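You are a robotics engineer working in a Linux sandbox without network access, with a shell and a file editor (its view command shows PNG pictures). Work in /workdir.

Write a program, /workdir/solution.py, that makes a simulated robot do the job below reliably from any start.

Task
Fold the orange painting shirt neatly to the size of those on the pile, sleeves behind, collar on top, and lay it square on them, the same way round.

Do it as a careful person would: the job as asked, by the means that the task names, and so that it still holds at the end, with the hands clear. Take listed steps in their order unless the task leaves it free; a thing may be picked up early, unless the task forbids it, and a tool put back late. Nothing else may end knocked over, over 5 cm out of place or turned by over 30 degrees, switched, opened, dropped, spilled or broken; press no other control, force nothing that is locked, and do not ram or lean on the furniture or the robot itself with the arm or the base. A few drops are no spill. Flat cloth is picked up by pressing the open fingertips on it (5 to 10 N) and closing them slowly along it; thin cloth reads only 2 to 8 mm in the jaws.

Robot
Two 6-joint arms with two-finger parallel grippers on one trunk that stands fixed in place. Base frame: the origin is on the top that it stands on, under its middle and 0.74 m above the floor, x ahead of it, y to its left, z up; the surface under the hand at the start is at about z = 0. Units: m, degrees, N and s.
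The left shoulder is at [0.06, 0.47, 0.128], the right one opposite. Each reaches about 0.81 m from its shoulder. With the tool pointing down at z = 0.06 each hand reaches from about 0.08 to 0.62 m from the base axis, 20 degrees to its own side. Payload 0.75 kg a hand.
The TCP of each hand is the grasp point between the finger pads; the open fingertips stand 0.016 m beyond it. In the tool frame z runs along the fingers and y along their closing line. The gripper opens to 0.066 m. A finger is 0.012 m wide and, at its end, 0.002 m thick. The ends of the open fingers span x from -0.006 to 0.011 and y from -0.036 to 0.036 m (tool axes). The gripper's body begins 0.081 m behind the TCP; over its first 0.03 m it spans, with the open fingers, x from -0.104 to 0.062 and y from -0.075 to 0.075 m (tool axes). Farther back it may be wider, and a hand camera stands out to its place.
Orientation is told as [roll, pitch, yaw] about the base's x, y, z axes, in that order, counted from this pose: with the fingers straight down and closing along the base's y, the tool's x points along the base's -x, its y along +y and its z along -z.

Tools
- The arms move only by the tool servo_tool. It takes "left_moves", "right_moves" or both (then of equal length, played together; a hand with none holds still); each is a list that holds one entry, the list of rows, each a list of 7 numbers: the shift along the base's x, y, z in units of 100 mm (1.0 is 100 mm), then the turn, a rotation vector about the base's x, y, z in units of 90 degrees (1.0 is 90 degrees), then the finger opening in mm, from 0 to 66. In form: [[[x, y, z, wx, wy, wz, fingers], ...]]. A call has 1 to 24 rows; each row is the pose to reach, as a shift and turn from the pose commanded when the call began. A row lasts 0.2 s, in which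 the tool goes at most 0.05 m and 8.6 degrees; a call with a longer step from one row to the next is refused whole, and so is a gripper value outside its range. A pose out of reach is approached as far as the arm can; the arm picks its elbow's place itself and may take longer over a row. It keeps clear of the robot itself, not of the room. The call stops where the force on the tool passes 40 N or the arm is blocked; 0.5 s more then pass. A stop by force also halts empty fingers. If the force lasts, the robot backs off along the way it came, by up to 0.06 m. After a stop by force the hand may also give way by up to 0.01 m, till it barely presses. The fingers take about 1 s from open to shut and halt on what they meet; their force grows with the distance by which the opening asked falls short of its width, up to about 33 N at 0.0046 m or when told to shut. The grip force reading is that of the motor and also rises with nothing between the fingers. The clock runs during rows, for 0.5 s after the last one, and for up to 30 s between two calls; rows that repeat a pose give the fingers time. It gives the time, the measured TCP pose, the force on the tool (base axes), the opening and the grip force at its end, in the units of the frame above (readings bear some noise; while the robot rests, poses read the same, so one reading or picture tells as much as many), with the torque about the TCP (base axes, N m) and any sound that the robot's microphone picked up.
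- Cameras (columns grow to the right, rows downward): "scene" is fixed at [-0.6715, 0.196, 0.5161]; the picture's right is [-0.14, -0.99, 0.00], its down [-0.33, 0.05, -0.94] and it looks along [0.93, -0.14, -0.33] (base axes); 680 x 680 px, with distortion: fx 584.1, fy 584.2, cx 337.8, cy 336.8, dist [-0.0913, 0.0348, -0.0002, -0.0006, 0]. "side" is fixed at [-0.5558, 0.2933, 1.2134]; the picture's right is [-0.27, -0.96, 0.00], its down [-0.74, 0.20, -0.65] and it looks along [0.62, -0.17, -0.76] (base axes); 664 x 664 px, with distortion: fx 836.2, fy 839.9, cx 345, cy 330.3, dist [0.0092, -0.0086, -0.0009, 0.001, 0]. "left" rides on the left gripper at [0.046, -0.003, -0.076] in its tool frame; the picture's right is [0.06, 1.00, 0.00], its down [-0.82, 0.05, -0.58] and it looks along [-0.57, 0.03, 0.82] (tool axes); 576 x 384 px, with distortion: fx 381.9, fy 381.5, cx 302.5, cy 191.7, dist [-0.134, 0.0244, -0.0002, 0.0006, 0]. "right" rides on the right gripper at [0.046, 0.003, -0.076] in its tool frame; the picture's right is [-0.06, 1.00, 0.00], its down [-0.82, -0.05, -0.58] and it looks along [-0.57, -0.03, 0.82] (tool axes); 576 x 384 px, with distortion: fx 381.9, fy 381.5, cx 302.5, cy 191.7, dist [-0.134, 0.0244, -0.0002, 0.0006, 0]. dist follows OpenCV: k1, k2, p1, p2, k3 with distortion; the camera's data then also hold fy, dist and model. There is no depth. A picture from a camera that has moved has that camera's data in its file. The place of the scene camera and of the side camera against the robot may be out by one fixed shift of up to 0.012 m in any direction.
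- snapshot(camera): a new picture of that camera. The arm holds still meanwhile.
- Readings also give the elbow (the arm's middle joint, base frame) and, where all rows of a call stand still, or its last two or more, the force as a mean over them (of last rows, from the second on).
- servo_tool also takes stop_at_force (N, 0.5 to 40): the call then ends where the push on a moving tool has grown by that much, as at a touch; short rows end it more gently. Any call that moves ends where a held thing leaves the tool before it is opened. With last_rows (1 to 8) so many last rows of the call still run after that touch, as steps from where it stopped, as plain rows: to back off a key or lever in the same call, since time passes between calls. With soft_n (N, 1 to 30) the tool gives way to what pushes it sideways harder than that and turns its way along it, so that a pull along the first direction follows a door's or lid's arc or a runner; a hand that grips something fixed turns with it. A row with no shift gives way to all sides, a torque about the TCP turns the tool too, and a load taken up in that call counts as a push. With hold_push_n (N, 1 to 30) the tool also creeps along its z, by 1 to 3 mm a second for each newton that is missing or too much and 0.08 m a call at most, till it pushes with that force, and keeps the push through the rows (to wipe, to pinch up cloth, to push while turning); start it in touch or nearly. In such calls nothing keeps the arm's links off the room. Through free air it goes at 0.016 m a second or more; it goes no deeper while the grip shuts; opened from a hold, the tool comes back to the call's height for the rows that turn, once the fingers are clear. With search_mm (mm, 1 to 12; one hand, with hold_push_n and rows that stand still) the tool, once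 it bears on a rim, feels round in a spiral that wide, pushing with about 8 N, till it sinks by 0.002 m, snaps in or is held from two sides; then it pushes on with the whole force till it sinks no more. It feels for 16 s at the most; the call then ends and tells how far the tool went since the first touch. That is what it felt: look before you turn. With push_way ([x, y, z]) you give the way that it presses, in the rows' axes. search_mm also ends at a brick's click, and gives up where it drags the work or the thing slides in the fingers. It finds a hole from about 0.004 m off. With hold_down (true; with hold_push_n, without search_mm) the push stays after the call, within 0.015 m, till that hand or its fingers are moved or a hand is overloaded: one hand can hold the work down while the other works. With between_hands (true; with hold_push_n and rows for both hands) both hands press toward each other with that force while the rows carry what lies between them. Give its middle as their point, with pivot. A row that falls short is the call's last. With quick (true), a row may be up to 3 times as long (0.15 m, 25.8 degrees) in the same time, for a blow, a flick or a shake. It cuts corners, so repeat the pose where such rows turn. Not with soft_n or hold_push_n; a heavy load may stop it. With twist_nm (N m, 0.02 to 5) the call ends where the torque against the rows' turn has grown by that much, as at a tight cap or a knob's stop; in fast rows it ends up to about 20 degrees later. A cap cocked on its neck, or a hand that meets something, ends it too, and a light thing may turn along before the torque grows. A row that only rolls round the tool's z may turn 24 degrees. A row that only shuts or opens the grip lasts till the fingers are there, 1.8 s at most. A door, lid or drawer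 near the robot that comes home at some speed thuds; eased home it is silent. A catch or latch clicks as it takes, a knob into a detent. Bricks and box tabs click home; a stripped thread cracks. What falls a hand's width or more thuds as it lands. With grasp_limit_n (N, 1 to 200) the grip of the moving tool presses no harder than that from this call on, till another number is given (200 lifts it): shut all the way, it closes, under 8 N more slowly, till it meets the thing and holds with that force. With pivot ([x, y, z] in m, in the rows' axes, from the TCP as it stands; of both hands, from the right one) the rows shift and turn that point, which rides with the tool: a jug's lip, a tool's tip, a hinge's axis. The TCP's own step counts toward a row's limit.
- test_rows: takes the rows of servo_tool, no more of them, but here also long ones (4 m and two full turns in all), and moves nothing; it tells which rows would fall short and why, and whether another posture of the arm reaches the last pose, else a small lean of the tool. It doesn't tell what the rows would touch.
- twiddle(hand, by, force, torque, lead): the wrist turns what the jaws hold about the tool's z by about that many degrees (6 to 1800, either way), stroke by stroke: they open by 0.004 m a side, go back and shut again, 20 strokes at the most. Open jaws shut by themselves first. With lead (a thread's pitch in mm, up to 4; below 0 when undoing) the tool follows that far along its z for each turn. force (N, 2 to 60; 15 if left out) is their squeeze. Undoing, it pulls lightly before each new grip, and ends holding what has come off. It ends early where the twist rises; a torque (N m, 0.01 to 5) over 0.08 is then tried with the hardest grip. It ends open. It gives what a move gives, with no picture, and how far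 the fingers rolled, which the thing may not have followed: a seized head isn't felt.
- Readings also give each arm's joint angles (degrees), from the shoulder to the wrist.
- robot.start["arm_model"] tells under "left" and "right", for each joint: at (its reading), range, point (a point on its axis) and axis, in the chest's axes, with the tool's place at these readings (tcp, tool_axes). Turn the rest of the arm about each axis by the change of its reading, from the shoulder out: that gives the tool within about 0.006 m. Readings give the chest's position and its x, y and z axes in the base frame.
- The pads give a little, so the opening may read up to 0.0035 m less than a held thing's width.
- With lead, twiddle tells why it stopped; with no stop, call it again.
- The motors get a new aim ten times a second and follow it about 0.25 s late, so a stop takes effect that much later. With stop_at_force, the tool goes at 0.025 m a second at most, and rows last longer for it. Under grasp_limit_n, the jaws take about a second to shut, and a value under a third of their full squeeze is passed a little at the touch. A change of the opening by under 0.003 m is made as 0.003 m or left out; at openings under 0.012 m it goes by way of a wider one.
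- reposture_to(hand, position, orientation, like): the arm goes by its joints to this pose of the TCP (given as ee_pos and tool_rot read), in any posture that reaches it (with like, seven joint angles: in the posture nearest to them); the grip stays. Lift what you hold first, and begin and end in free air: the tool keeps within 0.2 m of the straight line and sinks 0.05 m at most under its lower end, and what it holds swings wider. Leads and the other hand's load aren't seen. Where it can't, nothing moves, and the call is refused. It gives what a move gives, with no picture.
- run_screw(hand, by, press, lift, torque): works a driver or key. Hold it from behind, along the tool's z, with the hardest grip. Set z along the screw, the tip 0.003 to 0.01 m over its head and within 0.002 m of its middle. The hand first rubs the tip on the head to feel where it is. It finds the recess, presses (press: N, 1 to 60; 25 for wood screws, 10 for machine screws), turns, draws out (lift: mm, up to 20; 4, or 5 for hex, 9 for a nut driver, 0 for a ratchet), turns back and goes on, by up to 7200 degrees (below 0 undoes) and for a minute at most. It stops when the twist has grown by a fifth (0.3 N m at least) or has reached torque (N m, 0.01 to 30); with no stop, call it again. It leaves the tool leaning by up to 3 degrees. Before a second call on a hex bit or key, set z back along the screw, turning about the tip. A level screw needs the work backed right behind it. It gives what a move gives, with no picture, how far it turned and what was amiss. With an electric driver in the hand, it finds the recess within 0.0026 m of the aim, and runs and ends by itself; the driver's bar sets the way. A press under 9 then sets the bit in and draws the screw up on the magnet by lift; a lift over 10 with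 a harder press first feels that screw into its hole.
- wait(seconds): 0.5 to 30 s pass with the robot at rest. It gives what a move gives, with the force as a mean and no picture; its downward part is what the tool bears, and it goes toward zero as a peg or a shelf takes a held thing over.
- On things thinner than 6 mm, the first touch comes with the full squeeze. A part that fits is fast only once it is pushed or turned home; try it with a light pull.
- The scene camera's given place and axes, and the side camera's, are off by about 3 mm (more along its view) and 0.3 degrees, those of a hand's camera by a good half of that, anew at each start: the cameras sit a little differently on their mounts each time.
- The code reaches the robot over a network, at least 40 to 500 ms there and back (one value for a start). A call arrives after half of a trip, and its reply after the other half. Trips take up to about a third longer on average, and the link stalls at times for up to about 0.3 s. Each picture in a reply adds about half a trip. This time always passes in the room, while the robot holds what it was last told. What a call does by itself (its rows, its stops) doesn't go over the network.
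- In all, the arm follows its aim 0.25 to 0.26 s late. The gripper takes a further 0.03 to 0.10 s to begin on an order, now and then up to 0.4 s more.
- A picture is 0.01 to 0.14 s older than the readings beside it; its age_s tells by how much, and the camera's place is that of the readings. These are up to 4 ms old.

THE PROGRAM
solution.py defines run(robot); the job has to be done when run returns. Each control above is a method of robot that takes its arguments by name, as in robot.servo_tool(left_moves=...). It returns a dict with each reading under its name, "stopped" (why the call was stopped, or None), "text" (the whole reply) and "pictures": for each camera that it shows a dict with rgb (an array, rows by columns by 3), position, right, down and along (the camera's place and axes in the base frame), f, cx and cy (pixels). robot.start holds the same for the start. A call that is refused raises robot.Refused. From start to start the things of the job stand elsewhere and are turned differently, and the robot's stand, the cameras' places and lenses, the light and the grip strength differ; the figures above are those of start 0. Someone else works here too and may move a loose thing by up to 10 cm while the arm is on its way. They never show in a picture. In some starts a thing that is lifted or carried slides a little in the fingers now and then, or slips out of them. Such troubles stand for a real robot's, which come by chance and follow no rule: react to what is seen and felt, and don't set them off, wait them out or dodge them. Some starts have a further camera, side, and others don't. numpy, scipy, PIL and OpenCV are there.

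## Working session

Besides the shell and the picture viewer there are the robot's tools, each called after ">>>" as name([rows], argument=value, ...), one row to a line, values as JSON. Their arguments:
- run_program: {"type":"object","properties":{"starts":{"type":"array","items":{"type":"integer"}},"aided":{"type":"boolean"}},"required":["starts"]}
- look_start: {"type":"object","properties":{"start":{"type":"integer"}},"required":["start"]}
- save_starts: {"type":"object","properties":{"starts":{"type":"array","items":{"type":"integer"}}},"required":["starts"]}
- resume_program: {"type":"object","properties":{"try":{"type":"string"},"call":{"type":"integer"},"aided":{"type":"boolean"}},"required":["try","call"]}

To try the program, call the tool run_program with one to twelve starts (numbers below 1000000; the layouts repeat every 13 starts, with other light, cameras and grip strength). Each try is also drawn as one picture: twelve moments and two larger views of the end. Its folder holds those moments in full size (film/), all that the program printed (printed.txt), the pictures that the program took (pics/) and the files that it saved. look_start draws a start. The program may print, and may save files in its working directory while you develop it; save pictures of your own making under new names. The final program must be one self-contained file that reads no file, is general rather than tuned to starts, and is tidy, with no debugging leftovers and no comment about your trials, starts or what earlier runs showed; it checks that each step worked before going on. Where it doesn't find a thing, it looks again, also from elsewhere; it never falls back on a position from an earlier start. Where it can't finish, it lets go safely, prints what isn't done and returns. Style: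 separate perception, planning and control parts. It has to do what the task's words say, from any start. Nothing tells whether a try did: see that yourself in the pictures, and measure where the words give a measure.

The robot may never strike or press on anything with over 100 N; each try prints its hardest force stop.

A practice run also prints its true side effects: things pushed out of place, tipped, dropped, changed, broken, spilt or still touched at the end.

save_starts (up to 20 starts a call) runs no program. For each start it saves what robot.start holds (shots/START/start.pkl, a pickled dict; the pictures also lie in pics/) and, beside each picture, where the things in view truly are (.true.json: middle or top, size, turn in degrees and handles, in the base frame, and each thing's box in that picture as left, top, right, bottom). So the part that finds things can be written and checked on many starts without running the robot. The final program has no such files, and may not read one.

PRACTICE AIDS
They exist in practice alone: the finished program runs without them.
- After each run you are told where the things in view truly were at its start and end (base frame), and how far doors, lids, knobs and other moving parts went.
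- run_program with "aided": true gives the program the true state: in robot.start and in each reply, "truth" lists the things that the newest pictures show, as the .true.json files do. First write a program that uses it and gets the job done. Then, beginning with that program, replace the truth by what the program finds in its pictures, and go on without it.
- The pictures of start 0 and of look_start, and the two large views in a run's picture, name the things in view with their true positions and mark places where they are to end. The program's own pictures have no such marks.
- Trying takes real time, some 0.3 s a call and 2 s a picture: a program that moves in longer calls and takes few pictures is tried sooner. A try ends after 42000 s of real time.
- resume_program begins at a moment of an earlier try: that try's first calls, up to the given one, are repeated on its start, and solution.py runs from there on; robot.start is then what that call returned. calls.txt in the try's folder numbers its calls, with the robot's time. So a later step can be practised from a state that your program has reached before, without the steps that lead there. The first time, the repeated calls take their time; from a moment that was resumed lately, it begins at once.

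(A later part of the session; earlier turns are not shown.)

```bash
cd /workdir; cat src/40_job.py; cat dev/x9.py; cat dev/hooks.py; cat dev/build.sh
```

```text
# ======================================================================================
# The job: look, act and check, step by step
# ======================================================================================

MOST_ATTEMPTS, MOST_MOVES = 15, 60


class Job:
    def __init__(self, robot):
        self.arms = Arms(robot)
        self.bench = None
        self.cameras = {hand: self.arms.view(hand) for hand in HANDS}
        self.lookouts = {hand: Lookouts(view, self.arms.room) for hand, view in self.cameras.items()}
        self.sight = self.expected = None
        self.moves = self.misses = 0
        self.stacked = False

    def ease(self):
        """By how much (m) the checks' own margins are given up as the work drags on."""
        return 0.004 * np.clip((self.moves - 12) / 24, 0, 1)

    def bite(self):
        """How far inside its edge the cloth is pinched: farther after a miss."""
        return BITE + 0.005 * min(self.misses, 2)

    def view_of(self, points, used, hands=HANDS):
        """A picture of as many of the points as one camera can see, from another posture than those used."""
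        points = points.reshape(-1, 3)
        points = points[::len(points) // 300 + 1]
        offers = {hand: self.lookouts[hand].best(points, self.arms.posture[hand], used.get(hand, [])) for hand in hands}
        hand = max(offers, key=lambda hand: offers[hand][0])
        used.setdefault(hand, []).append(offers[hand][1])
        self.arms.take_up({hand: offers[hand][1]})
        return self.arms.view(hand)

    def search_pile(self):
        used = {}
        for spot in ([0.22, 0.25], [0.22, 0.25], [0.1, 0.2], [0.35, 0.3], [0.3, 0.1], [0.35, 0.45]):
            for hand in HANDS:
                area = np.multiply(spot, [1, SIDE[hand]]) + lattice([-0.2, -0.17], [0.2, 0.17], 0.03)
                pile = find_pile([self.view_of(at_height(area, 0), used, [hand])], USUAL_PILE_HEIGHT)
                if pile:
                    return pile
        raise Trouble("the pile of folded shirts was not found")

    def calibrate(self):
        """Find the errors of the arms' readings on the pile's print; gives the views taken and the print's place."""
        for seed in range(4):
            flower = at_height(self.search_pile().frame.origin, USUAL_PILE_HEIGHT)
            postures = [calibration_postures(self.cameras[hand], flower, self.arms.room, seed) for hand in HANDS]
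            views = []
            for pair in zip(*postures):
                self.arms.take_up(dict(zip(HANDS, pair)))
                views += [self.arms.view(hand) for hand in HANDS]
            errors, flower, agreeing = fit_joint_errors(views, flower)
            if all(sum(view.hand == hand for view in agreeing) >= 6 - (seed > 0) for hand in HANDS):
                self.arms.set_errors(errors)
                return agreeing, flower
        raise Trouble("the views of the pile do not agree")

    def settle_in(self):
        """Get to know the arms, the pile and the table."""
        views, flower = self.calibrate()
        for x, hand in itertools.product((-0.1, 0.5), HANDS):
            area = np.array([x, 0.2 * SIDE[hand]]) + lattice([-0.18, -0.08], [0.18, 0.08], 0.02)
            views.append(self.view_of(at_height(area, 0), {}, [hand]))
        self.bench = Bench(find_pile(views, flower[2], flower[:2]) or self.search_pile(), find_table_ends(views))
        self.arms.room = Room(*self.bench.walls, self.bench.pile)
        self.expected = box([0.05, 0], [0.35, 0.35 * self.bench.side])

    def chest_on(self, corners, height, near):
        """The chest of the folded shirt that lies about there, or None; and the view that shows it."""
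        used, depth = {}, depth_inside(polygon_mask(corners))
        for margin in (0.025, 0.08, 0.14):
            view = self.view_of(at_height(MAP_XY[depth > -margin], height), used, [self.bench.stacker])
            chest = find_chest(view, height, near)
            if chest:
                break
        return chest, view

    def check_pile(self):
        """Look whether the pile has moved. False if its top is not to be seen."""
        pile = self.bench.pile
        chest, _ = self.chest_on(pile.corners(), pile.height, pile.frame.origin)
        pile.frame = chest or pile.frame
        return chest is not None

    def survey(self, height):
        """Take pictures until the whole silhouette of the shirt is known, or the whole table is seen."""
        self.sight, used = Sight(self.bench, height), {}
        wanted = (depth_inside(polygon_mask(hull(self.expected))) > -0.02) & self.sight.ground
        for _ in range(7):
            self.sight.add(self.view_of(at_height(MAP_XY[wanted if wanted.any() else self.sight.ground], height), used))
            wanted = self.sight.gaps()
            if wanted.sum() < 25:
                break
        if self.sight.cloth is not None:
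            self.expected = self.sight.outline
        return self.sight

    def look(self, height=0.008):
        if self.survey(height).share() < 0.15:
            raise Trouble("the shirt is not where it was left")
        return self.sight

    def take_hold(self, move):
        """Pinch the cloth where a move begins. False if that failed, which leaves the cloth as it lay."""
        try:
            self.arms.approach(move)
        except Trouble:
            self.let_go()
            return False
        self.arms.pinch(move, 9 if self.misses else 7)
        if all(self.arms.holds(hand, move.thickness * 0.88 ** self.misses) for hand in move.hands):
            return True
        self.arms.back_out(move)
        return False

    def act(self, move):
        """Carry out a move; False if the hands got no hold."""
        if move is None:
            raise Trouble("the shirt is out of reach")
        self.moves += 1
        if not self.take_hold(move):
            self.misses += 1
            return False
        if move.hem:
            self.arms.follow(move, np.r_[move.pinch + 1:move.pause + 1], 0)
            hem = find_hem([self.arms.view(hand) for hand in HANDS], self.bench.pile, move.hem)
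            if hem:
                first_possible(move.aim_at, [[hem]], 1)
        self.arms.finish(move)
        self.expected, self.misses, self.arms.room.caution = move.outcome, 0, 0.0
        return True

    def insist(self, plan):
        """Carry out what plan makes of the newest sight of the shirt, looking again after a missed pinch."""
        for _ in range(3):
            if self.act(plan(self.sight, self.bite())):
                return
            self.look(self.sight.height)
        raise Trouble("the fingers got no hold on the cloth")

    def let_go(self):
        """Put down what the hands still hold on the free half of the table, and lift them clear."""
        arms, bench = self.arms, self.bench
        holding = [hand for hand in HANDS if arms.holds(hand)]
        for hand in sorted(HANDS, key=lambda hand: (hand in holding, bool(bench) and hand == bench.folder)):
            tip = arms.tip(hand)
            try:
                if hand in holding and arms.opening[OTHER[hand]] > 0 and tip[2] > 0.05:
                    arms.go({OTHER[hand]: PARKED})
                    spot = np.array([0.25, bench.side * (0.28 if hand == bench.folder else 0.15)])
                    arms.lead(hand, [at_height(spot * [1, 0.2], max(tip[2], 0.3)), at_height(spot, 0.05)])
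                arms.open([hand], max(arms.opening[hand], 30))
                if arms.tip(hand)[2] < 0.12:
                    arms.lead(hand, [at_height(arms.tip(hand), 0.13)])
            except Trouble:
                arms.drop(hand)

    def spread(self):
        """Work the shirt open until it lies flat on its front; gives how it lies."""
        unfolding = Unfolding(self.bench, self.arms.room, self.moves)
        while self.moves < MOST_MOVES:
            covered = self.stacked or not self.check_pile()
            sight, self.stacked = self.survey(0.004), False
            if covered and sight.share() < 0.1:
                self.stacked = not self.act(plan_clearing(self.bench, self.arms.room)) and self.misses < 3
                continue
            if sight.cloth is None:
                raise Trouble("the shirt was not found")
            lie = fit_flat(sight)
            if is_flat(sight, lie, self.ease()) and not sight.shows_print():
                return lie
            stage, move = unfolding.choose(sight, self.bite(), lie, self.misses // 2)
            if self.act(move):
                unfolding.note(stage, move)
        raise Trouble("the shirt would not lie flat")

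    def fold_sides(self, lie):
        """Fold both sides with their sleeves onto the back; gives the heading of the strip that this makes."""
        bench = self.bench
        for sign in np.sign(lie.frame.ahead[1]) * np.array([-1, 1]):
            fold = side_fold(lie, sign, bench.pile.width)
            self.insist(lambda sight, bite: plan_side_fold(bench, self.arms.room, sight, bite, lie, sign, fold))
            lie = Lie(lie.frame, lie.folds + [fold], lie.strain).refined(self.look()).refined(self.sight)
            if not is_flat(self.sight, lie, 0.007 + self.ease()):
                raise Trouble("a side did not stay folded in")
        strip = Oblong(self.sight, lie.frame.angle)
        if abs(strip.width - bench.pile.width + 0.004) > 0.019 + self.ease() or strip.bulge > 0.02:
            raise Trouble("the sides are not folded to the pile's width")
        return strip.frame.angle

    def fold_in_half(self, angle):
        """Fold the collar end of the strip over its hem; gives the lane that the collar had in the strip."""
        bench, room = self.bench, self.arms.room
        self.check_pile()
        self.insist(lambda sight, bite: plan_towing(bench, room, Oblong(sight, angle), bite))
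        strip = Oblong(self.look(), angle)
        if abs(strip.width - bench.pile.width) > 0.03 or abs(wrap(strip.frame.angle - angle)) > 0.25:
            raise Trouble("the sides came open")
        self.insist(lambda sight, bite: plan_half_fold(bench, room, Oblong(sight, angle), bite))
        return strip.collar_lane

    def square_up(self, strip_lane):
        """Inspect the folded shirt on the table and set its upper half right if need be; gives the packet."""
        pile = self.bench.pile
        for attempt in range(3):
            self.check_pile()
            rim = hull(self.look(PACKET_HEIGHT / 2).outline)
            chest, _ = self.chest_on(rim, PACKET_HEIGHT, rim[np.argmax(pile.distance(rim))])
            packet = chest and Packet(self.sight, chest, strip_lane)
            if not (packet and packet.is_sound(pile, self.ease())):
                break
            last = attempt == 2 or not can_refold(packet)
            if packet.is_square(pile, self.ease() + 0.003 * last):
                return packet
            if last:
                break
            self.act(plan_refolding(self.bench, self.arms.room, packet, self.bite()))
        raise Trouble("the shirt is not folded like the others")

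    def stack(self, strip_lane):
        """Lay the folded shirt on the pile and see that it lies square on it."""
        pile = self.bench.pile
        for _ in range(3):
            packet = self.square_up(strip_lane)
            self.stacked = True
            if self.act(plan_carrying(self.bench, self.arms.room, packet, self.bite())):
                break
            self.stacked = False
        else:
            raise Trouble("the fingers got no hold on the folded shirt")
        chest, view = self.chest_on(pile.corners(), pile.height + PACKET_HEIGHT, pile.frame.origin)
        if chest is None:
            raise Trouble("the shirt came open on the pile")
        lying, target, middle = packet.frame_with(chest), place_on_pile(pile, packet), [packet.length / 2, 0]
        shift = np.abs(target.to_local(lying.to_table(middle)) - middle).max()
        if max(overhang(view, pile), shift, 0.11 * abs(wrap(lying.angle - target.angle))) > 0.016 + self.ease():
            raise Trouble("the shirt does not lie square on the pile")


def run(robot):
    job = Job(robot)
    for _ in range(MOST_ATTEMPTS):
        try:
            if job.bench is None:
                job.settle_in()
            job.stack(job.fold_in_half(job.fold_sides(job.spread())))
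            fault = None
        except (Trouble, ValueError, IndexError) as trouble:
            fault = trouble
            job.let_go()
        if fault is None or job.moves >= MOST_MOVES:
            break
    with contextlib.suppress(Trouble):
        job.arms.take_up({})
    print(f"Not done: the shirt is not folded and on the pile, as {fault}." if fault else "The shirt lies on the pile.")
LIMIT=9500
STARTS=[65,66,67,68,69,70,71,72,74,75,76,77]
_stack=Job.stack
def stack(self,*a):
    _stack(self,*a); pile=self.bench.pile; log('STACKED',self.moves,shirt_truth())
    try: oblique(self,pile.corners().mean(0),pile.height+.02,'ob')
    except Trouble as e: log('dev trouble',e)
    if time.time()-Dev.t0<LIMIT-3500: self.moves=0; raise Trouble('again')
Job.stack=stack
_run2=run
def run(robot):
    global X_FLOOR,X_TOE,X_LAST
    X_FLOOR=VAR('floor',[.016,.009]); X_TOE=VAR('toe',[.2,.3]); X_LAST=VAR('last',[(.085,.118),(.06,.118)])
    _run2(robot)

# ---------------- dev hooks
import pickle, time, os, re, traceback
np.set_printoptions(precision=4, suppress=True, linewidth=220)
class Dev:
    calls=0; truth=None; state={}; f=None; t0=time.time()
def log(*a):
    if Dev.f is None: Dev.f=open('log.txt','a')
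    print(*a,file=Dev.f,flush=True)
def shirt_truth():
    return next((t for t in Dev.truth or [] if 'painting' in t['name']),None)
def start_no(): return int(re.search(r'start(\d+)',os.getcwd()).group(1))
class Proxy:
    def __init__(s,r): s.r=r; s.start=r.start; s.Refused=r.Refused; Dev.truth=r.start.get('truth')
    def __getattr__(s,n):
        def f(**k):
            o=getattr(s.r,n)(**k); Dev.calls+=1
            if o.get('truth') and any('painting' in t['name'] for t in o['truth']): Dev.truth=o['truth']
            return o
        return f
def save_state(arms):
    d={k:v for k,v in arms.__dict__.items() if k not in('robot','room')}; d['room']={**arms.room.__dict__,'pile':None}
    pickle.dump((d,Dev.state),open(f'd/st{Dev.calls:03d}.pkl','wb'))
def load_arms(robot,path):
    d,Dev.state=pickle.load(open(path,'rb')); a=Arms.__new__(Arms); a.__dict__.update(d); a.room=Room(); a.room.__dict__.update(d['room']); a.robot=robot
    casts=d.get('balance',{}); a.balance={h:WhiteBalance() for h in HANDS}
    for h,c in casts.items(): a.balance[h].casts=c
    Dev.calls=int(re.search(r'st(\d+)\.pkl',path).group(1)); return a
_send,_view=Arms.send,Arms.view
def send(self,tracks,openings,quick):
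    try: _send(self,tracks,openings,quick)
    finally:
        o=self.reply
        x=[l for l in o['text'].split('\n') if not l.startswith(('left_','right_','clock','chest','left joints','right joints'))]
        for h in tracks:
            log(f"#{Dev.calls} t={o['clock']:.1f} r={time.time()-Dev.t0:.0f} {h[0]} n={len(tracks[h])}{'q' if quick else ''} tip",self.tip(h).round(3),'err',((self.tip(h,True)-self.tip(h))*1e3).round(1),'q',np.degrees(self.posture[h]).round().astype(int),'F',o[h+'_wrist_force'],'w',round(o[h+'_grip_width']*1e3,1),o[h+'_finger_force'],o['stopped'] or '',x or '')
        save_state(self)
def view(self,camera):
    v=_view(self,camera); d=dict(v.__dict__); d['rgb']=cv2.imencode('.png',v.rgb)[1]; d['truth']=Dev.truth
    pickle.dump(d,open(f'd/v{Dev.calls:03d}_{camera}.pkl','wb')); t=shirt_truth(); v.no=Dev.calls
    log(f'#{Dev.calls} view {camera}',*([t['own_corners'],t['neck'],t['lies_open'],t['top_z'],'C',t['corners']] if t else []))
    if hasattr(self,'mount'): save_state(self)
    return v
Arms.send,Arms.view=send,view
def show(rgb,name,marks=(),polys=()):
    a=cv2.resize(rgb,None,fx=2,fy=2,interpolation=cv2.INTER_LINEAR)
    for p in polys: cv2.polylines(a,[np.int32(to_cells(p)[:,::-1]*2+1)],True,(0,255,0),1)
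    for m in marks: cv2.circle(a,tuple(np.int32(to_cells(m)[::-1]*2+1).tolist()),4,(0,255,255),-1)
    cv2.imwrite(f'm{Dev.calls:03d}_{name}.jpg',a[::-1,::-1,::-1])
def lie_polys(lie):
    m=lie.depth(MAP_XY)>0
    P=lie.place(around(PATTERN,.004))
    for f in lie.folds: P=np.where(f.beyond(P)[:,None]>0,f.mirror(P),P)
    return [P]
def draw(rgb,marks=(),polys=(),cloth=None,half=.33,z=2):
    a=cv2.resize(rgb,None,fx=z,fy=z,interpolation=cv2.INTER_LINEAR)
    for p in polys: cv2.polylines(a,[np.int32(to_cells(p)[:,::-1]*z+z/2)],True,(0,255,0),1)
    for m in marks: cv2.circle(a,tuple(np.int32(to_cells(m)[::-1]*z+z/2).tolist()),4,(0,255,255),-1)
    if cloth is not None:
        P=MAP_XY[cloth]; c=np.int32(to_cells((P.min(0)+P.max(0))/2)*z); n=int(half/CELL*z)
        a=np.pad(a,((n,n),(n,n),(0,0)))[c[0]:c[0]+2*n,c[1]:c[1]+2*n]
    return np.ascontiguousarray(a[::-1,::-1,::-1])
os.makedirs('d',exist_ok=True) if 'runs' in os.getcwd() else None

def VAR(name,options,salt=0):
    """balanced choice by start number"""
    import zlib
    k=STARTS.index(start_no()) if start_no() in STARTS else start_no()%12
    p=np.random.default_rng(zlib.crc32(name.encode())+salt).permutation(12); v=options[p[k]%len(options)]; log('VAR',name,v); return v
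STARTS=[]; LIMIT=5400
class TimeUp(Exception): pass
def note(sight,name,lie=None,marks=(),polys=()):
    cv2.imwrite(f'm{Dev.calls:03d}_{name}.jpg',draw(sight.rgb,marks,(lie_polys(lie) if lie else [])+list(polys),sight.cloth))
    if lie: log('LIE',name,'misfit',round(lie.misfit(sight)*1e3,1),'lack',round(lie.lack(sight).max()*1e3),lie.frame.origin,round(np.degrees(lie.frame.angle)),'strain',lie.strain.round(3),'folds',len(lie.folds),'print',sight.petals.sum())
_look,_act,_settle,_lg=Job.survey,Job.act,Job.settle_in,Job.let_go
def look(self,*a,**k):
    s=_look(self,*a,**k); Dev.state.update(bench=self.bench,expected=self.expected,moves=self.moves); save_state(self.arms)
    pickle.dump(([v.no for v in s.views],s.height,pack_bench(self.bench)),open(f'd/look{Dev.calls:03d}.pkl','wb')); return s
def pack_bench(b): p=b.pile; return {**b.__dict__,'pile':(p.frame.origin,p.frame.angle,p.height,p.tail,p.width)}
def unpack_bench(d):
    b=Bench.__new__(Bench); b.__dict__.update(d); p=d['pile']; b.pile=Pile(Frame(*p[:2]),*p[2:]); return b
def save_state(arms):
    d={k:v for k,v in arms.__dict__.items() if k not in('robot','room')}; d['room']={**arms.room.__dict__,'pile':None}
    st=dict(Dev.state); d['balance']={h:b.casts for h,b in arms.balance.items()}
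    if 'bench' in st: st['bench']=pack_bench(st['bench'])
    pickle.dump((d,st),open(f'd/st{Dev.calls:03d}.pkl','wb'))
_mi=Move.__init__
def mi(self,*a,**k):
    self.name=[f.name for f in traceback.extract_stack() if f.name.startswith('plan_')][0][5:]; self.waypoints=a[2]
    try: _mi(self,*a,**k)
    except Trouble as e: log('noplan',self.name,e); raise
Move.__init__=mi
def co(self,move):
    if move is None: return _act(self,move)
    if time.time()-Dev.t0>LIMIT: raise TimeUp()
    log('MOVE',move.name,round(move.cost,2),len(move.rows),'from',move.waypoints[0][:,:3].round(3).tolist(),'to',move.waypoints[-1][:,:3].round(3).tolist())
    Dev.now=move
    r=_act(self,move); log('held',r); Dev.now=None
    if r: Dev.last=move
    return r
Job.act=co
_fh=find_hem
def find_hem(views,pile,expected):
    r=_fh(views,pile,expected); t=shirt_truth()
    log('HEM',*((expected.to_local(r.origin).round(4),np.degrees(r.angle-expected.angle).round(1)) if r else [None]),'true',t and expected.to_local(np.array(t['own_corners'])[:2,:2]).ravel())
    if 'runs' in os.getcwd():
        xy=expected.to_table(lattice([-.12,-.2],[.2,.2],.001)); ims=[]
        for v in views:
            a=v.sample(at_height(xy,.008))[...,::-1].copy()
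            for f,c in ((expected,(255,255,0)),(r,(0,255,0))):
                if f: cv2.polylines(a,[np.int32((expected.to_local(f.to_table([[.1,-.085],[0,-.085],[0,.085],[.1,.085]]))+[.12,.2])[:,::-1]*1000)],False,c,1)
            ims.append(a[::-1,::-1])
        cv2.imwrite(f'm{Dev.calls:03d}_hem.jpg',np.vstack(ims))
        pickle.dump(([v.no for v in views],expected.origin,expected.angle,(pile.frame.origin,pile.frame.angle,pile.height,pile.tail,pile.width)),open(f'd/hem{Dev.calls:03d}.pkl','wb'))
    return r
def settle(self):
    _settle(self); b=self.bench; p=b.pile
    log('BENCH',b.back,b.front,b.walls,b.folder,p.corners().mean(0),np.degrees(p.frame.angle),p.height,p.tail,p.width,{h:np.degrees(e[:6]).round(1) for h,e in self.arms.errors.items()})
def lg(self): log('LETGO',traceback.format_exc().split('\n')[-2]); _lg(self)
Job.survey,Job.settle_in,Job.let_go=look,settle,lg
_pc=posture_costs
def posture_costs(hand,stroke,room,other):
    c,q=_pc(hand,stroke,room,other); bad=np.nonzero(~np.isfinite(c).any((1,2)))[0]
    if len(bad): log('blocked',hand,type(other).__name__,bad,stroke.points[bad[0]].round(3))
    return c,q

_ch=Unfolding.choose
def ch(self,sight,bite,lie,skip):
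    F=find_flanks(sight); t=shirt_truth()
    def err(f):
        if not t: return -1
        C=np.array(t['own_corners'])[:,:2]; return round(1e3*min(max(norm(f.hem-C[i]),norm(f.cuff-C[j])) for i,j in((0,3),(1,2))))
    log('STATE',self.stage,'misfit',round(lie.misfit(sight)*1e3,1),'lack',round(lie.lack(sight).max()*1e3),'share',round(sight.share(),2),'print',sight.petals.sum(),'flanks',[(round(f.doubt*1e3),err(f)) for f in F[:3]])
    marks=[];name='none'
    try:
        r=_ch(self,sight,bite,lie,skip)
        if r[1]: marks=r[1].waypoints[0][:,:2]; name=r[1].name[:4]
        return r
    finally:
        if 'runs' in os.getcwd(): note(sight,name+(f'{F[0].doubt*1e3:.0f}' if F else ''),None,marks,lie_polys(lie) if lie.misfit(sight)<.02 else [])
Unfolding.choose=ch
_pi=Arms.pinch
def pi(self,move,*a):
    try: return _pi(self,move,*a)
    finally:
        o=self.reply
        for h in move.hands: log(f"#{Dev.calls} t={o['clock']:.1f} PINCH {h[0]}",self.tip(h,True).round(4),'aim',self.tip(h).round(4),'F',o[h+'_wrist_force'],'w',round(o[h+'_grip_width']*1e3,1),o[h+'_finger_force'],o['stopped'] or '')
Arms.pinch=pi
def resumed(robot,run,n):
    job=Job.__new__(Job); job.arms=load_arms(Proxy(robot),f'/workdir/runs/{run:03d}_start{start_no()}/d/st{n:03d}.pkl')
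    job.bench=unpack_bench(Dev.state['bench']); Dev.state['bench']=job.bench; job.arms.room.pile=job.bench.pile; job.expected=Dev.state['expected']; job.misses=0; job.moves=Dev.state.get('moves',0); job.stacked=False
    job.cameras={h:job.arms.view(h) for h in HANDS}; job.lookouts={h:Lookouts(v,Room()) for h,v in job.cameras.items()}
    return job
def closeup(v,c,ang,h,name):
    cv2.imwrite(f'm{Dev.calls:03d}_{name}.jpg',v.sample(at_height(Frame(c,ang).to_table(lattice([-.17,-.17],[.17,.17],.0006)),h))[::-1,::-1,::-1])
def oblique(job,c,h,name):
    arms=job.arms
    for hand in HANDS:
        P=at_height(c,h); places=P+.27*unit(at_height(heading(np.arange(24)*np.pi/12),.6))
        q,pl,_=camera_postures(job.cameras[hand],places,unit(P-places),arms.room)
        pair={hand:q,OTHER[hand]:PARKED}; ok=(gap_between_arms(pair['left'],pair['right'])>.05)&((arm_balls(hand,q)[...,2]-BALL_RADII).min(-1)>.095)
        if not ok.any(): continue
        q=q[ok]; arms.take_up({hand:q[np.argmin(np.abs(q[:,5])+np.abs(q[:,3]))]}); cv2.imwrite(f'm{Dev.calls+1:03d}_{name}.jpg',arms.view(hand).rgb[...,::-1])

_isf=is_flat
def is_flat(sight,lie,ease=0):
    r=_isf(sight,lie,ease)
    if (r or lie.folds) and 'runs' in os.getcwd():
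        note(sight,('side' if lie.folds else 'flat')+('' if r else 'BAD'),lie); log('halfwidths',[(-f.beyond(lie.place([[0,0],[.42,0]]))-FOLD_LOSS).round(3) for f in lie.folds])
    return r
def od(o): return f'{o.frame.origin.round(3)} {np.degrees(wrap(o.frame.angle)):.1f} L {o.length:.3f} W {o.width:.3f} bulge {o.bulge:.3f} tips {o.tips.ravel()} widths {np.diff(o.limits([.02,o.length/2,o.length-.05],1),axis=0)[0]}'
_pt,_ph,_il,_oh,_st=plan_towing,plan_half_fold,Packet.is_sound,overhang,Job.stack
def plan_towing(b,r,s,*a): log('STRIP',od(s)); return _pt(b,r,s,*a)
def plan_half_fold(b,r,s,*a):
    log('TOWED',od(s))
    if 'runs' in os.getcwd(): note(s.sight,'towed',polys=[s.frame.to_table(s.corners())])
    return _ph(b,r,s,*a)
def il(s,pile,ease):
    r=_il(s,pile,ease); Dev.packet=s; t=shirt_truth()
    log('PACKET',r,s.is_square(pile,ease),od(s),'flower',s.frame.to_local(s.chest.origin),'ang',np.degrees(wrap(s.chest.angle-s.frame.angle)).round(1),f'skew {s.skew:.3f} stray {s.stray:.3f} gap {pile.distance(s.frame.to_table(s.tips)).min():.3f}',t and s.frame.to_local(np.array(t['own_corners'])[:2,:2]).ravel())
    if 'runs' in os.getcwd(): closeup(s.sight.views[0],s.frame.to_table([.115,0]),s.frame.angle,.018,('packet' if r else 'BAD')+f'{s.length*1e3:.0f}s{s.skew*1e3:.0f}')
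    return r
Packet.is_sound=il
def overhang(v,pile):
    r=_oh(v,pile); c=find_chest(v,pile.height+PACKET_HEIGHT,pile.frame.origin); f=Dev.packet.frame_with(c); T=place_on_pile(pile,Dev.packet)
    log('TOP overhang',round(r,3),'shift',T.to_local(f.to_table([.11,0]))-[.11,0],'turn',np.degrees(wrap(f.angle-T.angle)).round(1),'gaps',np.abs(pile.frame.to_local(f.to_table(Dev.packet.corners()))-pile.frame.to_local(pile.corners())).max().round(3))
    closeup(v,pile.corners().mean(0),pile.frame.angle,pile.height+.02,'piled'); return r
_run=run
def run(robot):
    try: _run(Proxy(robot))
    except TimeUp: print('dev time limit')
#!/bin/bash
cd /workdir
if [ $# = 0 ]; then cat src/*.py > solution.py; else cat src/*.py dev/hooks.py "$@" > solution.py; fi
cat src/*.py dev/hooks.py > dev/lib.py
python3 -m py_compile solution.py && echo built; date
```

```bash
cd /workdir; sed -n 14,62p src/25_moves.py; cat dev/ed.py; cat dev/fakeall.sh dev/fsum.sh dev/sum.sh; cat dev/t15.py; cat dev/ld.py; ls dev; df -h /workdir | tail -1
```

```text
    """Joint tracks that come down on the first waypoint, pinch there, let go at the last and draw back.

    Outward points from the pinch over the cloth's edge. The fingers begin at the opening and let go by the parting;
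    the wipe then brushes the pinched bit flat. Two hands that work close together toe in (radians), which keeps their
    wrists apart. What they pinch has to be at least of that thickness. The outcome outlines where the cloth is to lie
    afterwards. A move that aims at a hem (a frame) pauses where the hands see it.
    """

    def __init__(self, room, hands, waypoints, outcome, outward=(0, 0), opening=0.039, parting=0.022, wipe=(0, 0),
                 toe_in=0.0, thickness=0.0017, hem=None):
        def displaced(rows, shift, rise):
            return np.hstack([rows[:, :3] + at_height(shift, rise), rows[:, 3:]])

        first, last = waypoints[0], waypoints[-1]
        approach = trace([displaced(first, (0, 0), HOVER), displaced(first, (0, 0), 0.004)])
        carry = trace([first, displaced(first, (0, 0), LOW), *waypoints[1:]])[1:]
        wiping = [displaced(last, wipe, 0.003)] if np.any(wipe) else []
        self.rows = np.concatenate([approach, carry, trace([last, *wiping, displaced(last, wipe, HOVER)])[1:]])
        self.pinch = self.pause = len(approach) - 1
        self.release = self.pinch + len(carry)
        if hem:
            self.pause = np.nonzero(hem.beyond(self.rows[..., :2]).mean(1) > HEM_VIEW - 0.002)[0][-1]
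        self.room, self.hands, self.outcome, self.toe_in, self.hem = room, hands, outcome, toe_in, hem
        self.opening, self.parting, self.starts, self.ends = 1000 * opening, 1000 * parting, first[:, :2], last[:, :2]
        self.standoffs, self.thickness = SCOOP * opening * np.broadcast_to(outward, self.starts.shape), thickness
        self.tracks, self.cost = self.plan(0, {hand: PARKED for hand in HANDS if hand not in hands})
        self.cost += sum(16 * (1 + tool_pose(hand, track[self.pinch])[1][2, 2]) for hand, track in self.tracks.items())

    def plan(self, first, now):
        rows = self.rows[first:].copy()
        carried = rows[max(self.pinch + 2 - first, 0):]
        carried[..., 2] = np.maximum(carried[..., 2], self.room.floor(carried[..., :2]))
        slants = self.toe_in * unit((rows[:, ::-1] - rows)[..., :2])
        return plan_strokes({hand: Stroke(hand, rows[:, i], self.pinch - first, slants[:, i], self.standoffs[i])
                             for i, hand in enumerate(self.hands)}, self.room, now)

    def aim_at(self, hem):
        """Bend the path after the pause toward where the hem really lies."""
        rows = self.rows[self.pause:]
        shares = np.clip(np.arange(len(rows)) / 3, 0, 1)[:, None]
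        rows[..., :2] += shares[..., None] * (hem.to_table(self.hem.to_local(rows[..., :2])) - rows[..., :2])
        rows[..., 3] += shares * (hem.angle - self.hem.angle)
        rest, _ = self.plan(self.pause, {hand: track[self.pause] for hand, track in self.tracks.items()})
        for hand, track in self.tracks.items():
            track[self.pause:] = rest[hand]
        self.outcome = hem.to_table(self.hem.to_local(self.outcome))


def first_possible(plan, options, most):
def sub(f,a,b):
    f='/workdir/'+f; s=open(f).read(); assert s.count(a)==1,(f,a,s.count(a)); open(f,'w').write(s.replace(a,b))
def between(f,a,b,new):
    f='/workdir/'+f; s=open(f).read(); i=s.index(a); j=s.index(b,i+1) if b else len(s); open(f,'w').write(s[:i]+new+s[j:])
#!/bin/bash
export OMP_NUM_THREADS=1 OPENBLAS_NUM_THREADS=1
cd /workdir; echo ${@:-0 1 2 3 4 5 6 7 8 9 10 11 12} | xargs -n1 -P2 python3 dev/fake.py 2>&1 | tail -40 | tr '\n' ';' | sed 's/; /\n /g'; echo
#!/bin/bash
for d in /tmp/runs/fake_start*; do echo ${d##*start}: $(grep -h "^VAR\|^MOVE\|noplan\|LETGO\|TRANSFER\|held False" $d/log.txt | awk '{print $1=="MOVE"? substr($2,1,4) : ($1=="noplan"? "!" substr($2,1,4) : ($1=="VAR"? $2"="$3$4 : ($1=="held"? "MISS" : "["substr($0,index($0,":")+1,70)"]")))}' | tr '\n' ' ' | cut -c1-${2:-420}); done
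#!/bin/bash
for d in /workdir/runs/$(printf %03d $1)_start*; do echo ${d##*start}: $(grep -h "^VAR\|^MOVE\|noplan\|LETGO\|TRANSFER\|held False" $d/log.txt | awk '{print $1=="MOVE"? substr($2,1,4) : ($1=="noplan"? "!" substr($2,1,4) : ($1=="VAR"? $2"="$3$4 : ($1=="held"? "MISS" : "["substr($0,index($0,":")+1,70)"]")))}' | tr '\n' ' ' | cut -c1-${2:-420}); done
from ld import *
import re,lib
lib.log=lambda *a:None
s=sight_of(22,75,[n for k,n in looks(22) if k==75][-3]); print(s.share(),[n for k,n in looks(22) if k==75][-4:])
ims=[draw(s.rgb,(),[s.outline,s.bench.pile.corners()],s.cloth,.2,2)];names=['75']
cases=[]
for run in (17,20,21,22):
  for f in sorted(glob.glob(f'/workdir/runs/{run:03d}_start*/m*_piled.jpg')):
    k=int(re.search(r'start(\d+)',f).group(1)); n=int(re.search(r'/m(\d+)',f).group(1)); v=vw(run,k,n)
    m=max(x for kk,x in looks(run) if kk==k and x<n); b=unpack_bench(pickle.load(open(f'/workdir/runs/{run:03d}_start{k}/d/look{m:03d}.pkl','rb'))[2])
    ns=sorted(int(g.split('/v')[-1][:3]) for g in glob.glob(f'/workdir/runs/{run:03d}_start{k}/d/v*.pkl')); n0=max(x for x in ns if x<n)
    cases.append((run,k,n,m,n0))
    p=b.pile; a=patch(v,p.frame.to_table([.1,0]),p.frame.angle,.24,.24,p.height+.018,.0008)[...,2].astype(np.float32)
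    g=np.log(a+5); g=cv2.GaussianBlur(g,(0,0),1.2)-cv2.GaussianBlur(g,(0,0),8)
    ims.append(np.repeat(np.clip(128+g*700,0,255).astype(np.uint8)[...,None],3,-1)); names.append(f'{run}:{k}')
pickle.dump(cases,open('/tmp/piled.pkl','wb'))
cv2.imwrite('/workdir/v/a.png',mont(ims,7,270,names))
import sys,glob,pickle,os
sys.path.insert(0,'/workdir/dev')
from lib import *
from mont import mont
def ldv(f):
    d=pickle.load(open(f,'rb')); v=View.__new__(View); v.__dict__.update(d); v.rgb=cv2.imdecode(d['rgb'],1); return v
def vw(run,k,n): return ldv(glob.glob(f'/workdir/runs/{run:03d}_start{k}/d/v{n:03d}_*.pkl')[0])
def patch(v,c,ang,w,h,z=.004,s=.001):
    """picture up = heading ang"""
    i,j=np.indices((int(h/s),int(w/s))); u=heading(ang)
    P=np.asarray(c)[:2]+((h/2-i*s)[...,None])*u+((w/2-j*s)[...,None])*across(u)
    return v.sample(at_height(P,z))[...,::-1].copy()
def grid(a,step=50):
    a=a.copy(); a[::step,::3]=(0,255,255); a[::3,::step]=(0,255,255); return a
def sight_of(run,k,n):
    nos,h,b=pickle.load(open(f'/workdir/runs/{run:03d}_start{k}/d/look{n:03d}.pkl','rb'))
    s=Sight(unpack_bench(b),h)
    for i in nos: s.add(vw(run,k,i))
    return s
def looks(run):
    import re
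    return sorted((int(re.search(r'start(\d+)',f).group(1)),int(re.search(r'look(\d+)',f).group(1))) for f in glob.glob(f'/workdir/runs/{run:03d}_start*/d/look*.pkl'))
def cached(run):
    """(k,n,sight,truth) for all looks"""
    import zlib
    out=[]; os.makedirs('/tmp/c',exist_ok=True)
    for k,n in looks(run):
        f=f'/tmp/c/{run}_{k}_{n}.z'
        if not os.path.exists(f):
            s=sight_of(run,k,n); t=next((t for t in s.views[-1].truth or [] if 'painting' in t['name']),None)
            open(f,'wb').write(zlib.compress(pickle.dumps((s.rgb,s.quality.astype(np.float16),s.height,pack_bench(s.bench),t)),1))
        rgb,q,h,b,t=pickle.loads(zlib.decompress(open(f,'rb').read()))
        s=Sight(unpack_bench(b),h); s.rgb=rgb; s.quality=q.astype(float); s.trace_cloth()
        yield k,n,s,t
base0.py
build.sh
cal1.pkl
cal1.py
cal2.py
e1.py
e2.py
e3.py
ed.py
fake.py
fakeall.sh
fsum.sh
geo.py
hooks.py
ld.py
lib.py
mont.py
p_.py
pick.py
pin.py
pin2.py
py
roll.py
rs.sh
sag.py
seq.py
sum.sh
t1.py
t10.py
t11.py
t12.py
t13.py
t14.py
t15.py
t2.py
t3.py
t4.py
t5.py
t6.py
t7.py
t8.py
t9.py
t_body.py
t_reach.py
t_spots.py
tr.sh
x1.py
x2.py
x3.py
x4.py
x5.py
x6.py
x7.py
x8.py
x9.py
x_common.py
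/dev/vda        252G  6.2G   75G   8% /
```

```bash
cd /workdir/dev; ./sum.sh 22 260
```

```text
65: floor=0.016 toe=0.2 last=(0.06,0.118) draw draw stre spre side [ a side did not stay folded in] spre spre spre spre draw stre spre spre spre spre draw stre
66: floor=0.009 toe=0.2 last=(0.06,0.118) draw draw stre draw draw stre spre spre spre spre draw stre spre side side towi !half half !carr [ the right hand cannot follow the path] draw draw
67: floor=0.016 toe=0.3 last=(0.06,0.118) draw draw stre [ a move was cut short (it fell short)] spre spre side side towi !half half MISS !half half carr MISS carr [ the shirt does not lie square on the pile] clea draw draw stre spre spre side side
68: floor=0.016 toe=0.3 last=(0.06,0.118) draw draw stre spre spre side side towi half [ the shirt is not folded like the others] draw draw stre MISS stre draw stre spre spre side side towi !half half MISS !half half
69: floor=0.009 toe=0.2 last=(0.085,0.118) draw draw stre draw draw stre spre side side towi half carr [ the shirt does not lie square on the pile] clea draw draw stre draw draw
70: floor=0.009 toe=0.3 last=(0.085,0.118) draw draw stre [ a move was cut short (stopped in row 19 (left hand): the arm was bloc] spre MISS spre spre spre spre draw stre [ a move was cut short (stopped in row 18 (left hand): the arm was bloc] spre spre side side
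71: floor=0.016 toe=0.3 last=(0.085,0.118) draw draw stre spre spre spre side side towi !half half MISS half [ the cloth slipped out of the fingers] draw stre spre spre spre spre draw stre [ a move was cut short (it fell short)]
72: floor=0.009 toe=0.2 last=(0.085,0.118) draw draw stre spre spre side side [ a side did not stay folded in] draw stre spre spre spre spre side side towi !half half carr
74: floor=0.009 toe=0.3 last=(0.06,0.118) draw draw stre spre spre side side towi !half half carr MISS carr [ again] clea draw draw stre draw stre spre spre
75: floor=0.016 toe=0.2 last=(0.085,0.118) draw draw stre spre spre spre spre draw stre spre spre spre spre side side towi half MISS !half half MISS !half half [ the shirt is not where it was left] draw
76: floor=0.016 toe=0.2 last=(0.06,0.118) draw draw stre spre spre spre side side towi half MISS half MISS half carr MISS [ the shirt is not folded like the others] draw MISS draw draw stre spre spre spre spre
77: floor=0.009 toe=0.3 last=(0.085,0.118) draw draw stre spre spre side [ a side did not stay folded in] draw stre spre [ a move was cut short (it fell short)] MISS draw !stre !stre !stre !stre !stre !stre !stre !stre !stre !stre !stre !stre !draw !draw draw stre
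```

```bash
cd /workdir/dev; cat t14.py; timeout 550 ./py t14.py 21 22; cat tr.sh t_reach.py
```

```text
from ld import *
import re,lib
lib.log=lambda *a:None
out=[]
for run in map(int,sys.argv[1:]):
  cur=None
  for k,n,s,t in cached(run):
    g=glob.glob(f'/workdir/runs/{run:03d}_start{k}/m{n:03d}_*')
    names=[x.split('_')[-1][:4] for x in g]
    if s.cloth is None or not set(names)&{'spre','flat','draw','stre'}: continue
    if k!=cur: print(f'\n{run}:{k}',end=' '); cur=k
    if s.share()<.75: print('.',end=' '); continue
    lie=fit_flat(s); lack=lie.lack(s); R=PATTERN_RIM; near=np.sign(lie.frame.ahead[1])
    col=lack[(np.abs(R[:,1])<.11)&(R[:,0]>.3)].max(); hn=lack[(R[:,0]<.1)&(R[:,1]*near>0)].max(); hf=lack[(R[:,0]<.1)&(R[:,1]*near<0)].max()
    tw=''
    if t:
        C=lie.in_pattern(np.array(t['own_corners'])[:2,:2]); C=C[np.argsort(-C[:,1]*near)]; tw=[int(1e3*norm(np.abs(c)-HEM_CORNER)) for c in C]
    out.append((run,k,n,lie.frame.origin,lie.frame.angle,lie.strain,s.shows_print(),is_flat(s,lie),col,hn,hf,tw))
    print(f"[{n}{'P' if s.shows_print() else ''}{'FLAT' if is_flat(s,lie) else ''} c{col*1e3:.0f} h{hn*1e3:.0f}/{hf*1e3:.0f} t{'/'.join(map(str,tw))}]",end=' ')
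pickle.dump(out,open(f'/tmp/t14_{sys.argv[1]}.pkl','wb'))

21:52 . . . . [93P c11 h17/37 t26/47] [107 c5 h14/30 t45/28] [121FLAT c3 h15/23 t47/20] . . . . . . . . . . . . 
21:53 . . . . . . . . . . [169PFLAT c3 h8/11 t20/14] [183FLAT c6 h9/10 t30/12] 
21:54 . . . . [89P c41 h31/8 t54/11] [103FLAT c4 h6/9 t21/20] 
21:55 . . . . . . . . [151FLAT c3 h1/3 t2/13] . . . . . . . [295PFLAT c5 h1/2 t5/5] [309 c17 h1/6 t15/11] [323FLAT c5 h1/8 t11/13] . . . 
21:56 . . . . [91P c67 h3/2 t12/5] [103P c68 h2/7 t10/10] [117FLAT c5 h5/3 t21/9] . . . . . . [266 c15 h9/5 t11/0] . . . [351P c75 h14/90 t317/240] . . . 
21:57 . . . . . . . . . . . . . . . . . . . . . . . . . . . . . 
21:58 . . . . [85P c18 h5/0 t8/6] [99FLAT c3 h3/2 t15/6] 
21:59 . . . . [91PFLAT c4 h6/3 t15/12] [105FLAT c2 h6/4 t17/9] 
21:61 . . . . [91P c9 h7/20 t22/50] [105 c8 h8/19 t41/21] [117FLAT c4 h3/15 t40/20] . . . . [231 c17 h3/20 t24/24] [243 c16 h0/13 t21/21] [257 c18 h14/6 t27/6] [271 c22 h12/8 t22/13] [285 c22 h5/10 t25/11] . . . . . . . . . . . . . 
21:62 . . . . . . [203PFLAT c8 h0/1 t6/1] [217 c46 h4/1 t21/3] [231 c33 h5/2 t15/4] [245FLAT c4 h4/2 t18/3] 
21:63 . . . . [89P c7 h33/26 t57/32] [103FLAT c3 h9/3 t26/8] . . . . . . . . [268FLAT c5 h8/4 t14/5] . . . . . . 
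21:64 . . . . . . . . . . . . . . . . . . . . . [284P c55 h14/3 t26/3] [298FLAT c5 h8/3 t33/25] . 
22:65 . . . . [93FLAT c10 h4/14 t4/41] . [125 c22 h7/8 t5/19] [139 c19 h4/19 t2/34] [153 c31 h9/20 t6/43] [167 c21 h12/23 t12/46] . . [207 c15 h11/20 t16/35] [219 c111 h5/11 t9/27] [231 c96 h9/19 t12/45] [243 c48 h7/17 t13/40] . . 
22:66 . . . . . . . [130 c17 h4/7 t12/8] [144 c17 h7/8 t20/5] [158 c17 h10/8 t28/4] [172 c18 h7/8 t23/4] . . [210FLAT c7 h16/12 t35/18] . . . 
22:67 . . . . [97P c30 h6/1 t9/4] [111FLAT c4 h2/0 t15/12] . . . . [249P c75 h14/24 t26/32] [263FLAT c7 h3/0 t22/11] 
22:68 . . . . [91PFLAT c5 h21/21 t26/38] [105FLAT c4 h6/9 t14/30] . . . . . . . [243P c9 h20/24 t30/32] [257FLAT c5 h15/6 t38/14] 
22:69 . . . . . . . [126FLAT c6 h16/4 t47/9] . . . . . . 
22:70 . . . . . [105 c5 h34/13 t39/25] [119 c6 h18/13 t14/29] [133 c8 h16/44 t75/121] [147 c15 h21/49 t50/104] . . [189P c57 h4/31 t49/33] [203FLAT c8 h7/3 t28/23] . . . 
22:71 . . . . [87P c30 h49/24 t54/28] [101 c59 h6/4 t16/6] [115FLAT c6 h12/7 t16/20] . . . [206 c41 h47/58 t105/62] [220 c5 h44/50 t93/53] [234 c4 h46/44 t87/47] [248 c10 h13/33 t35/44] . . 
22:72 . . . . [91P c53 h18/32 t43/35] [105FLAT c5 h3/12 t32/21] . . . [173 c10 h22/24 t48/23] [187 c16 h22/22 t33/21] [201 c7 h31/17 t42/15] [215FLAT c8 h23/14 t30/9] 
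22:74 . . . . [95P c7 h23/49 t40/70] [109FLAT c5 h5/7 t44/25] . . . . . . [276P c56 h4/10 t10/19] [290 c30 h2/9 t18/7] 
22:75 . . . . [121 c16 h7/12 t28/11] [135 c21 h5/5 t22/3] [149 c16 h2/4 t15/2] [163 c17 h1/3 t12/3] . . [201P c7 h9/30 t18/63] [215 c7 h20/24 t61/22] [229 c3 h26/17 t62/15] [243FLAT c3 h13/14 t44/11] . . 
22:76 . . . . [87P c6 h11/45 t49/94] [101 c49 h40/47 t93/84] [115FLAT c3 h27/24 t61/34] . . . . . [258P c12 h10/7 t19/15] [273P c23 h4/10 t20/19] [287 c40 h9/1 t25/4] [301FLAT c7 h8/1 t20/5] 
22:77 . . . . [87P c30 h10/6 t30/5] [101FLAT c1 h5/1 t5/19] . . . . . . #!/bin/bash
cd /workdir/dev; export OMP_NUM_THREADS=1 OPENBLAS_NUM_THREADS=1; (./py t_reach.py 0 1 2 3 4 5 6 > /tmp/a.txt 2>&1 & ./py t_reach.py 7 8 9 10 11 12 > /tmp/b.txt 2>&1; wait); cat /tmp/a.txt /tmp/b.txt | sed 's/tilt/t/g; s/ tw-\?[0-3]\b//g; s/cost //; s/ n [0-9]*//; s/ 0\./ ./g; s/r0\././g' | tr -d '\n' | sed 's/\([0-9]* lay\)/\n\1/g'; echo
from ld import *
import lib,json,time
lib.log=lambda *a: os.environ.get('V') and print('   ',*a)
exec(os.environ.get('X',''),lib.__dict__)
def bench_of(k):
    if k>=100:
        r=np.random.default_rng(k); wall=k%2
        while True:
            front=r.uniform(.56,.65) if wall else r.uniform(.39,.47)
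            c=np.array([front-r.uniform(.34,.46),-r.uniform(.15,.31)] if wall else [front-r.uniform(.22,.31),r.uniform(.17,.3)]); a=np.radians(r.uniform(-33,33)+180*(1-wall))
            b=Bench(Pile(Frame(c-.066*heading(a),a),.036,.049,.188),[(front-.69,not wall),(front,bool(wall))])
            if b.pile.distance(np.zeros(2))>.075 and b.pile.distance(SHOULDER[b.stacker][:2])>.115: print(f' {k} lay',round(front,2),c.round(2),round(np.degrees(a)),end=' '); return b
    T=[t for f in glob.glob(f'/workdir/shots/{k}/pics/*.true.json')+glob.glob(f'/workdir/shots/{k+13}/pics/*.true.json') for t in json.load(open(f))['things']]
    p=max([t for t in T if 'folded' in t['name']],key=lambda t:t['centre'][2]); a=np.radians(p['yaw']+90)
    front={1:.582,7:.594,2:.452,5:.401,6:.457,11:.448,12:.399}.get(k%13,.644); wall=p['centre'][1]<0
    return Bench(Pile(Frame(np.array(p['centre'][:2])-.066*heading(a),a),.036,.049,.188),[(front-.69,not wall),(front,wall)])
def painted(b,mask):
    s=Sight(b,.004); s.rgb[:]=200; s.rgb[mask]=(190,95,55); s.quality[:]=1; s.trace_cloth(); return s
def ob(b,poly,a): return Oblong(painted(b,polygon_mask(poly)),a)
def desc(m):
    out=f'cost {m.cost:.2f} n {len(m.rows)}'
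    for i,(h,t) in enumerate(m.tracks.items()):
        p,A=tool_pose(h,t); out+=f' | {h[0]}'
        for r,w in ((m.pinch,m.waypoints[0]),(m.release,m.waypoints[-1])):
            out+=f' r{norm((p[r]-SHOULDER[h])[:2]):.2f} tilt{np.degrees(np.arccos(-A[r,2,2])):.0f} tw{np.degrees(wrap(bearing(A[r,:2,1])-np.pi/2-w[i,3],np.pi)):.0f}'
    return out
if __name__=='__main__':
  for k in map(int,sys.argv[1:] or range(13)):
    b=bench_of(k); room=Room(*b.walls,b.pile)
    l0=Lie(Frame([.2,-.1*b.side],b.side*np.pi/2)); s0=painted(b,l0.depth(MAP_XY)>0); m=plan_spreading(b,room,s0,BITE,side_grips(s0,l0,-b.side),-b.side); o=m.outcome
    f=Frame((o[0]+o[-1])/2,bearing(o[8]-(o[0]+o[-1])/2)); print(' ',k,'lay',f.origin.round(2),np.degrees(f.angle).round())
    lie=Lie(f)
    for sign in (-b.side,b.side):
        fold=side_fold(lie,sign,.188)
        try: plan_side_fold(b,room,painted(b,lie.depth(MAP_XY)>0),BITE,lie,sign,fold)
        except Trouble as e: print('  side',e)
        lie=Lie(f,lie.folds+[fold])
    st=Oblong(painted(b,lie.depth(MAP_XY)>0),f.angle)
    try:
        m=plan_towing(b,room,st,BITE); tow=st.length-st.frame.beyond(m.outcome).max(); print(f'  tow {tow:.2f}',desc(m))
        top=Oblong(painted(b,(lie.depth(MAP_XY+tow*f.ahead)>0)&(b.pile.distance(MAP_XY)>.02)),f.angle)
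        m=plan_half_fold(b,room,top,BITE); print(f'  fold h {m.waypoints[2][0,2]:.2f} gap {b.pile.distance(around(m.outcome,.01)).min():.3f}',desc(m))
        p=ob(b,m.outcome,f.angle+np.pi); T=place_on_pile(b.pile,p)
        p.tips=np.array([[.23,.05],[.23,-.05]]); p.collar_lane=0; p.skew=.02; p.strip_lane=0; p.width=.188
        try: print('  refold',desc(plan_refolding(b,room,p,BITE)))
        except Trouble: print('  refold NO')
        m=plan_carrying(b,room,p,BITE); print('  carry',desc(m))
        m=plan_clearing(b,room); print('  clear',round(m.cost,2))
    except Trouble as e: print('  ',e)
```

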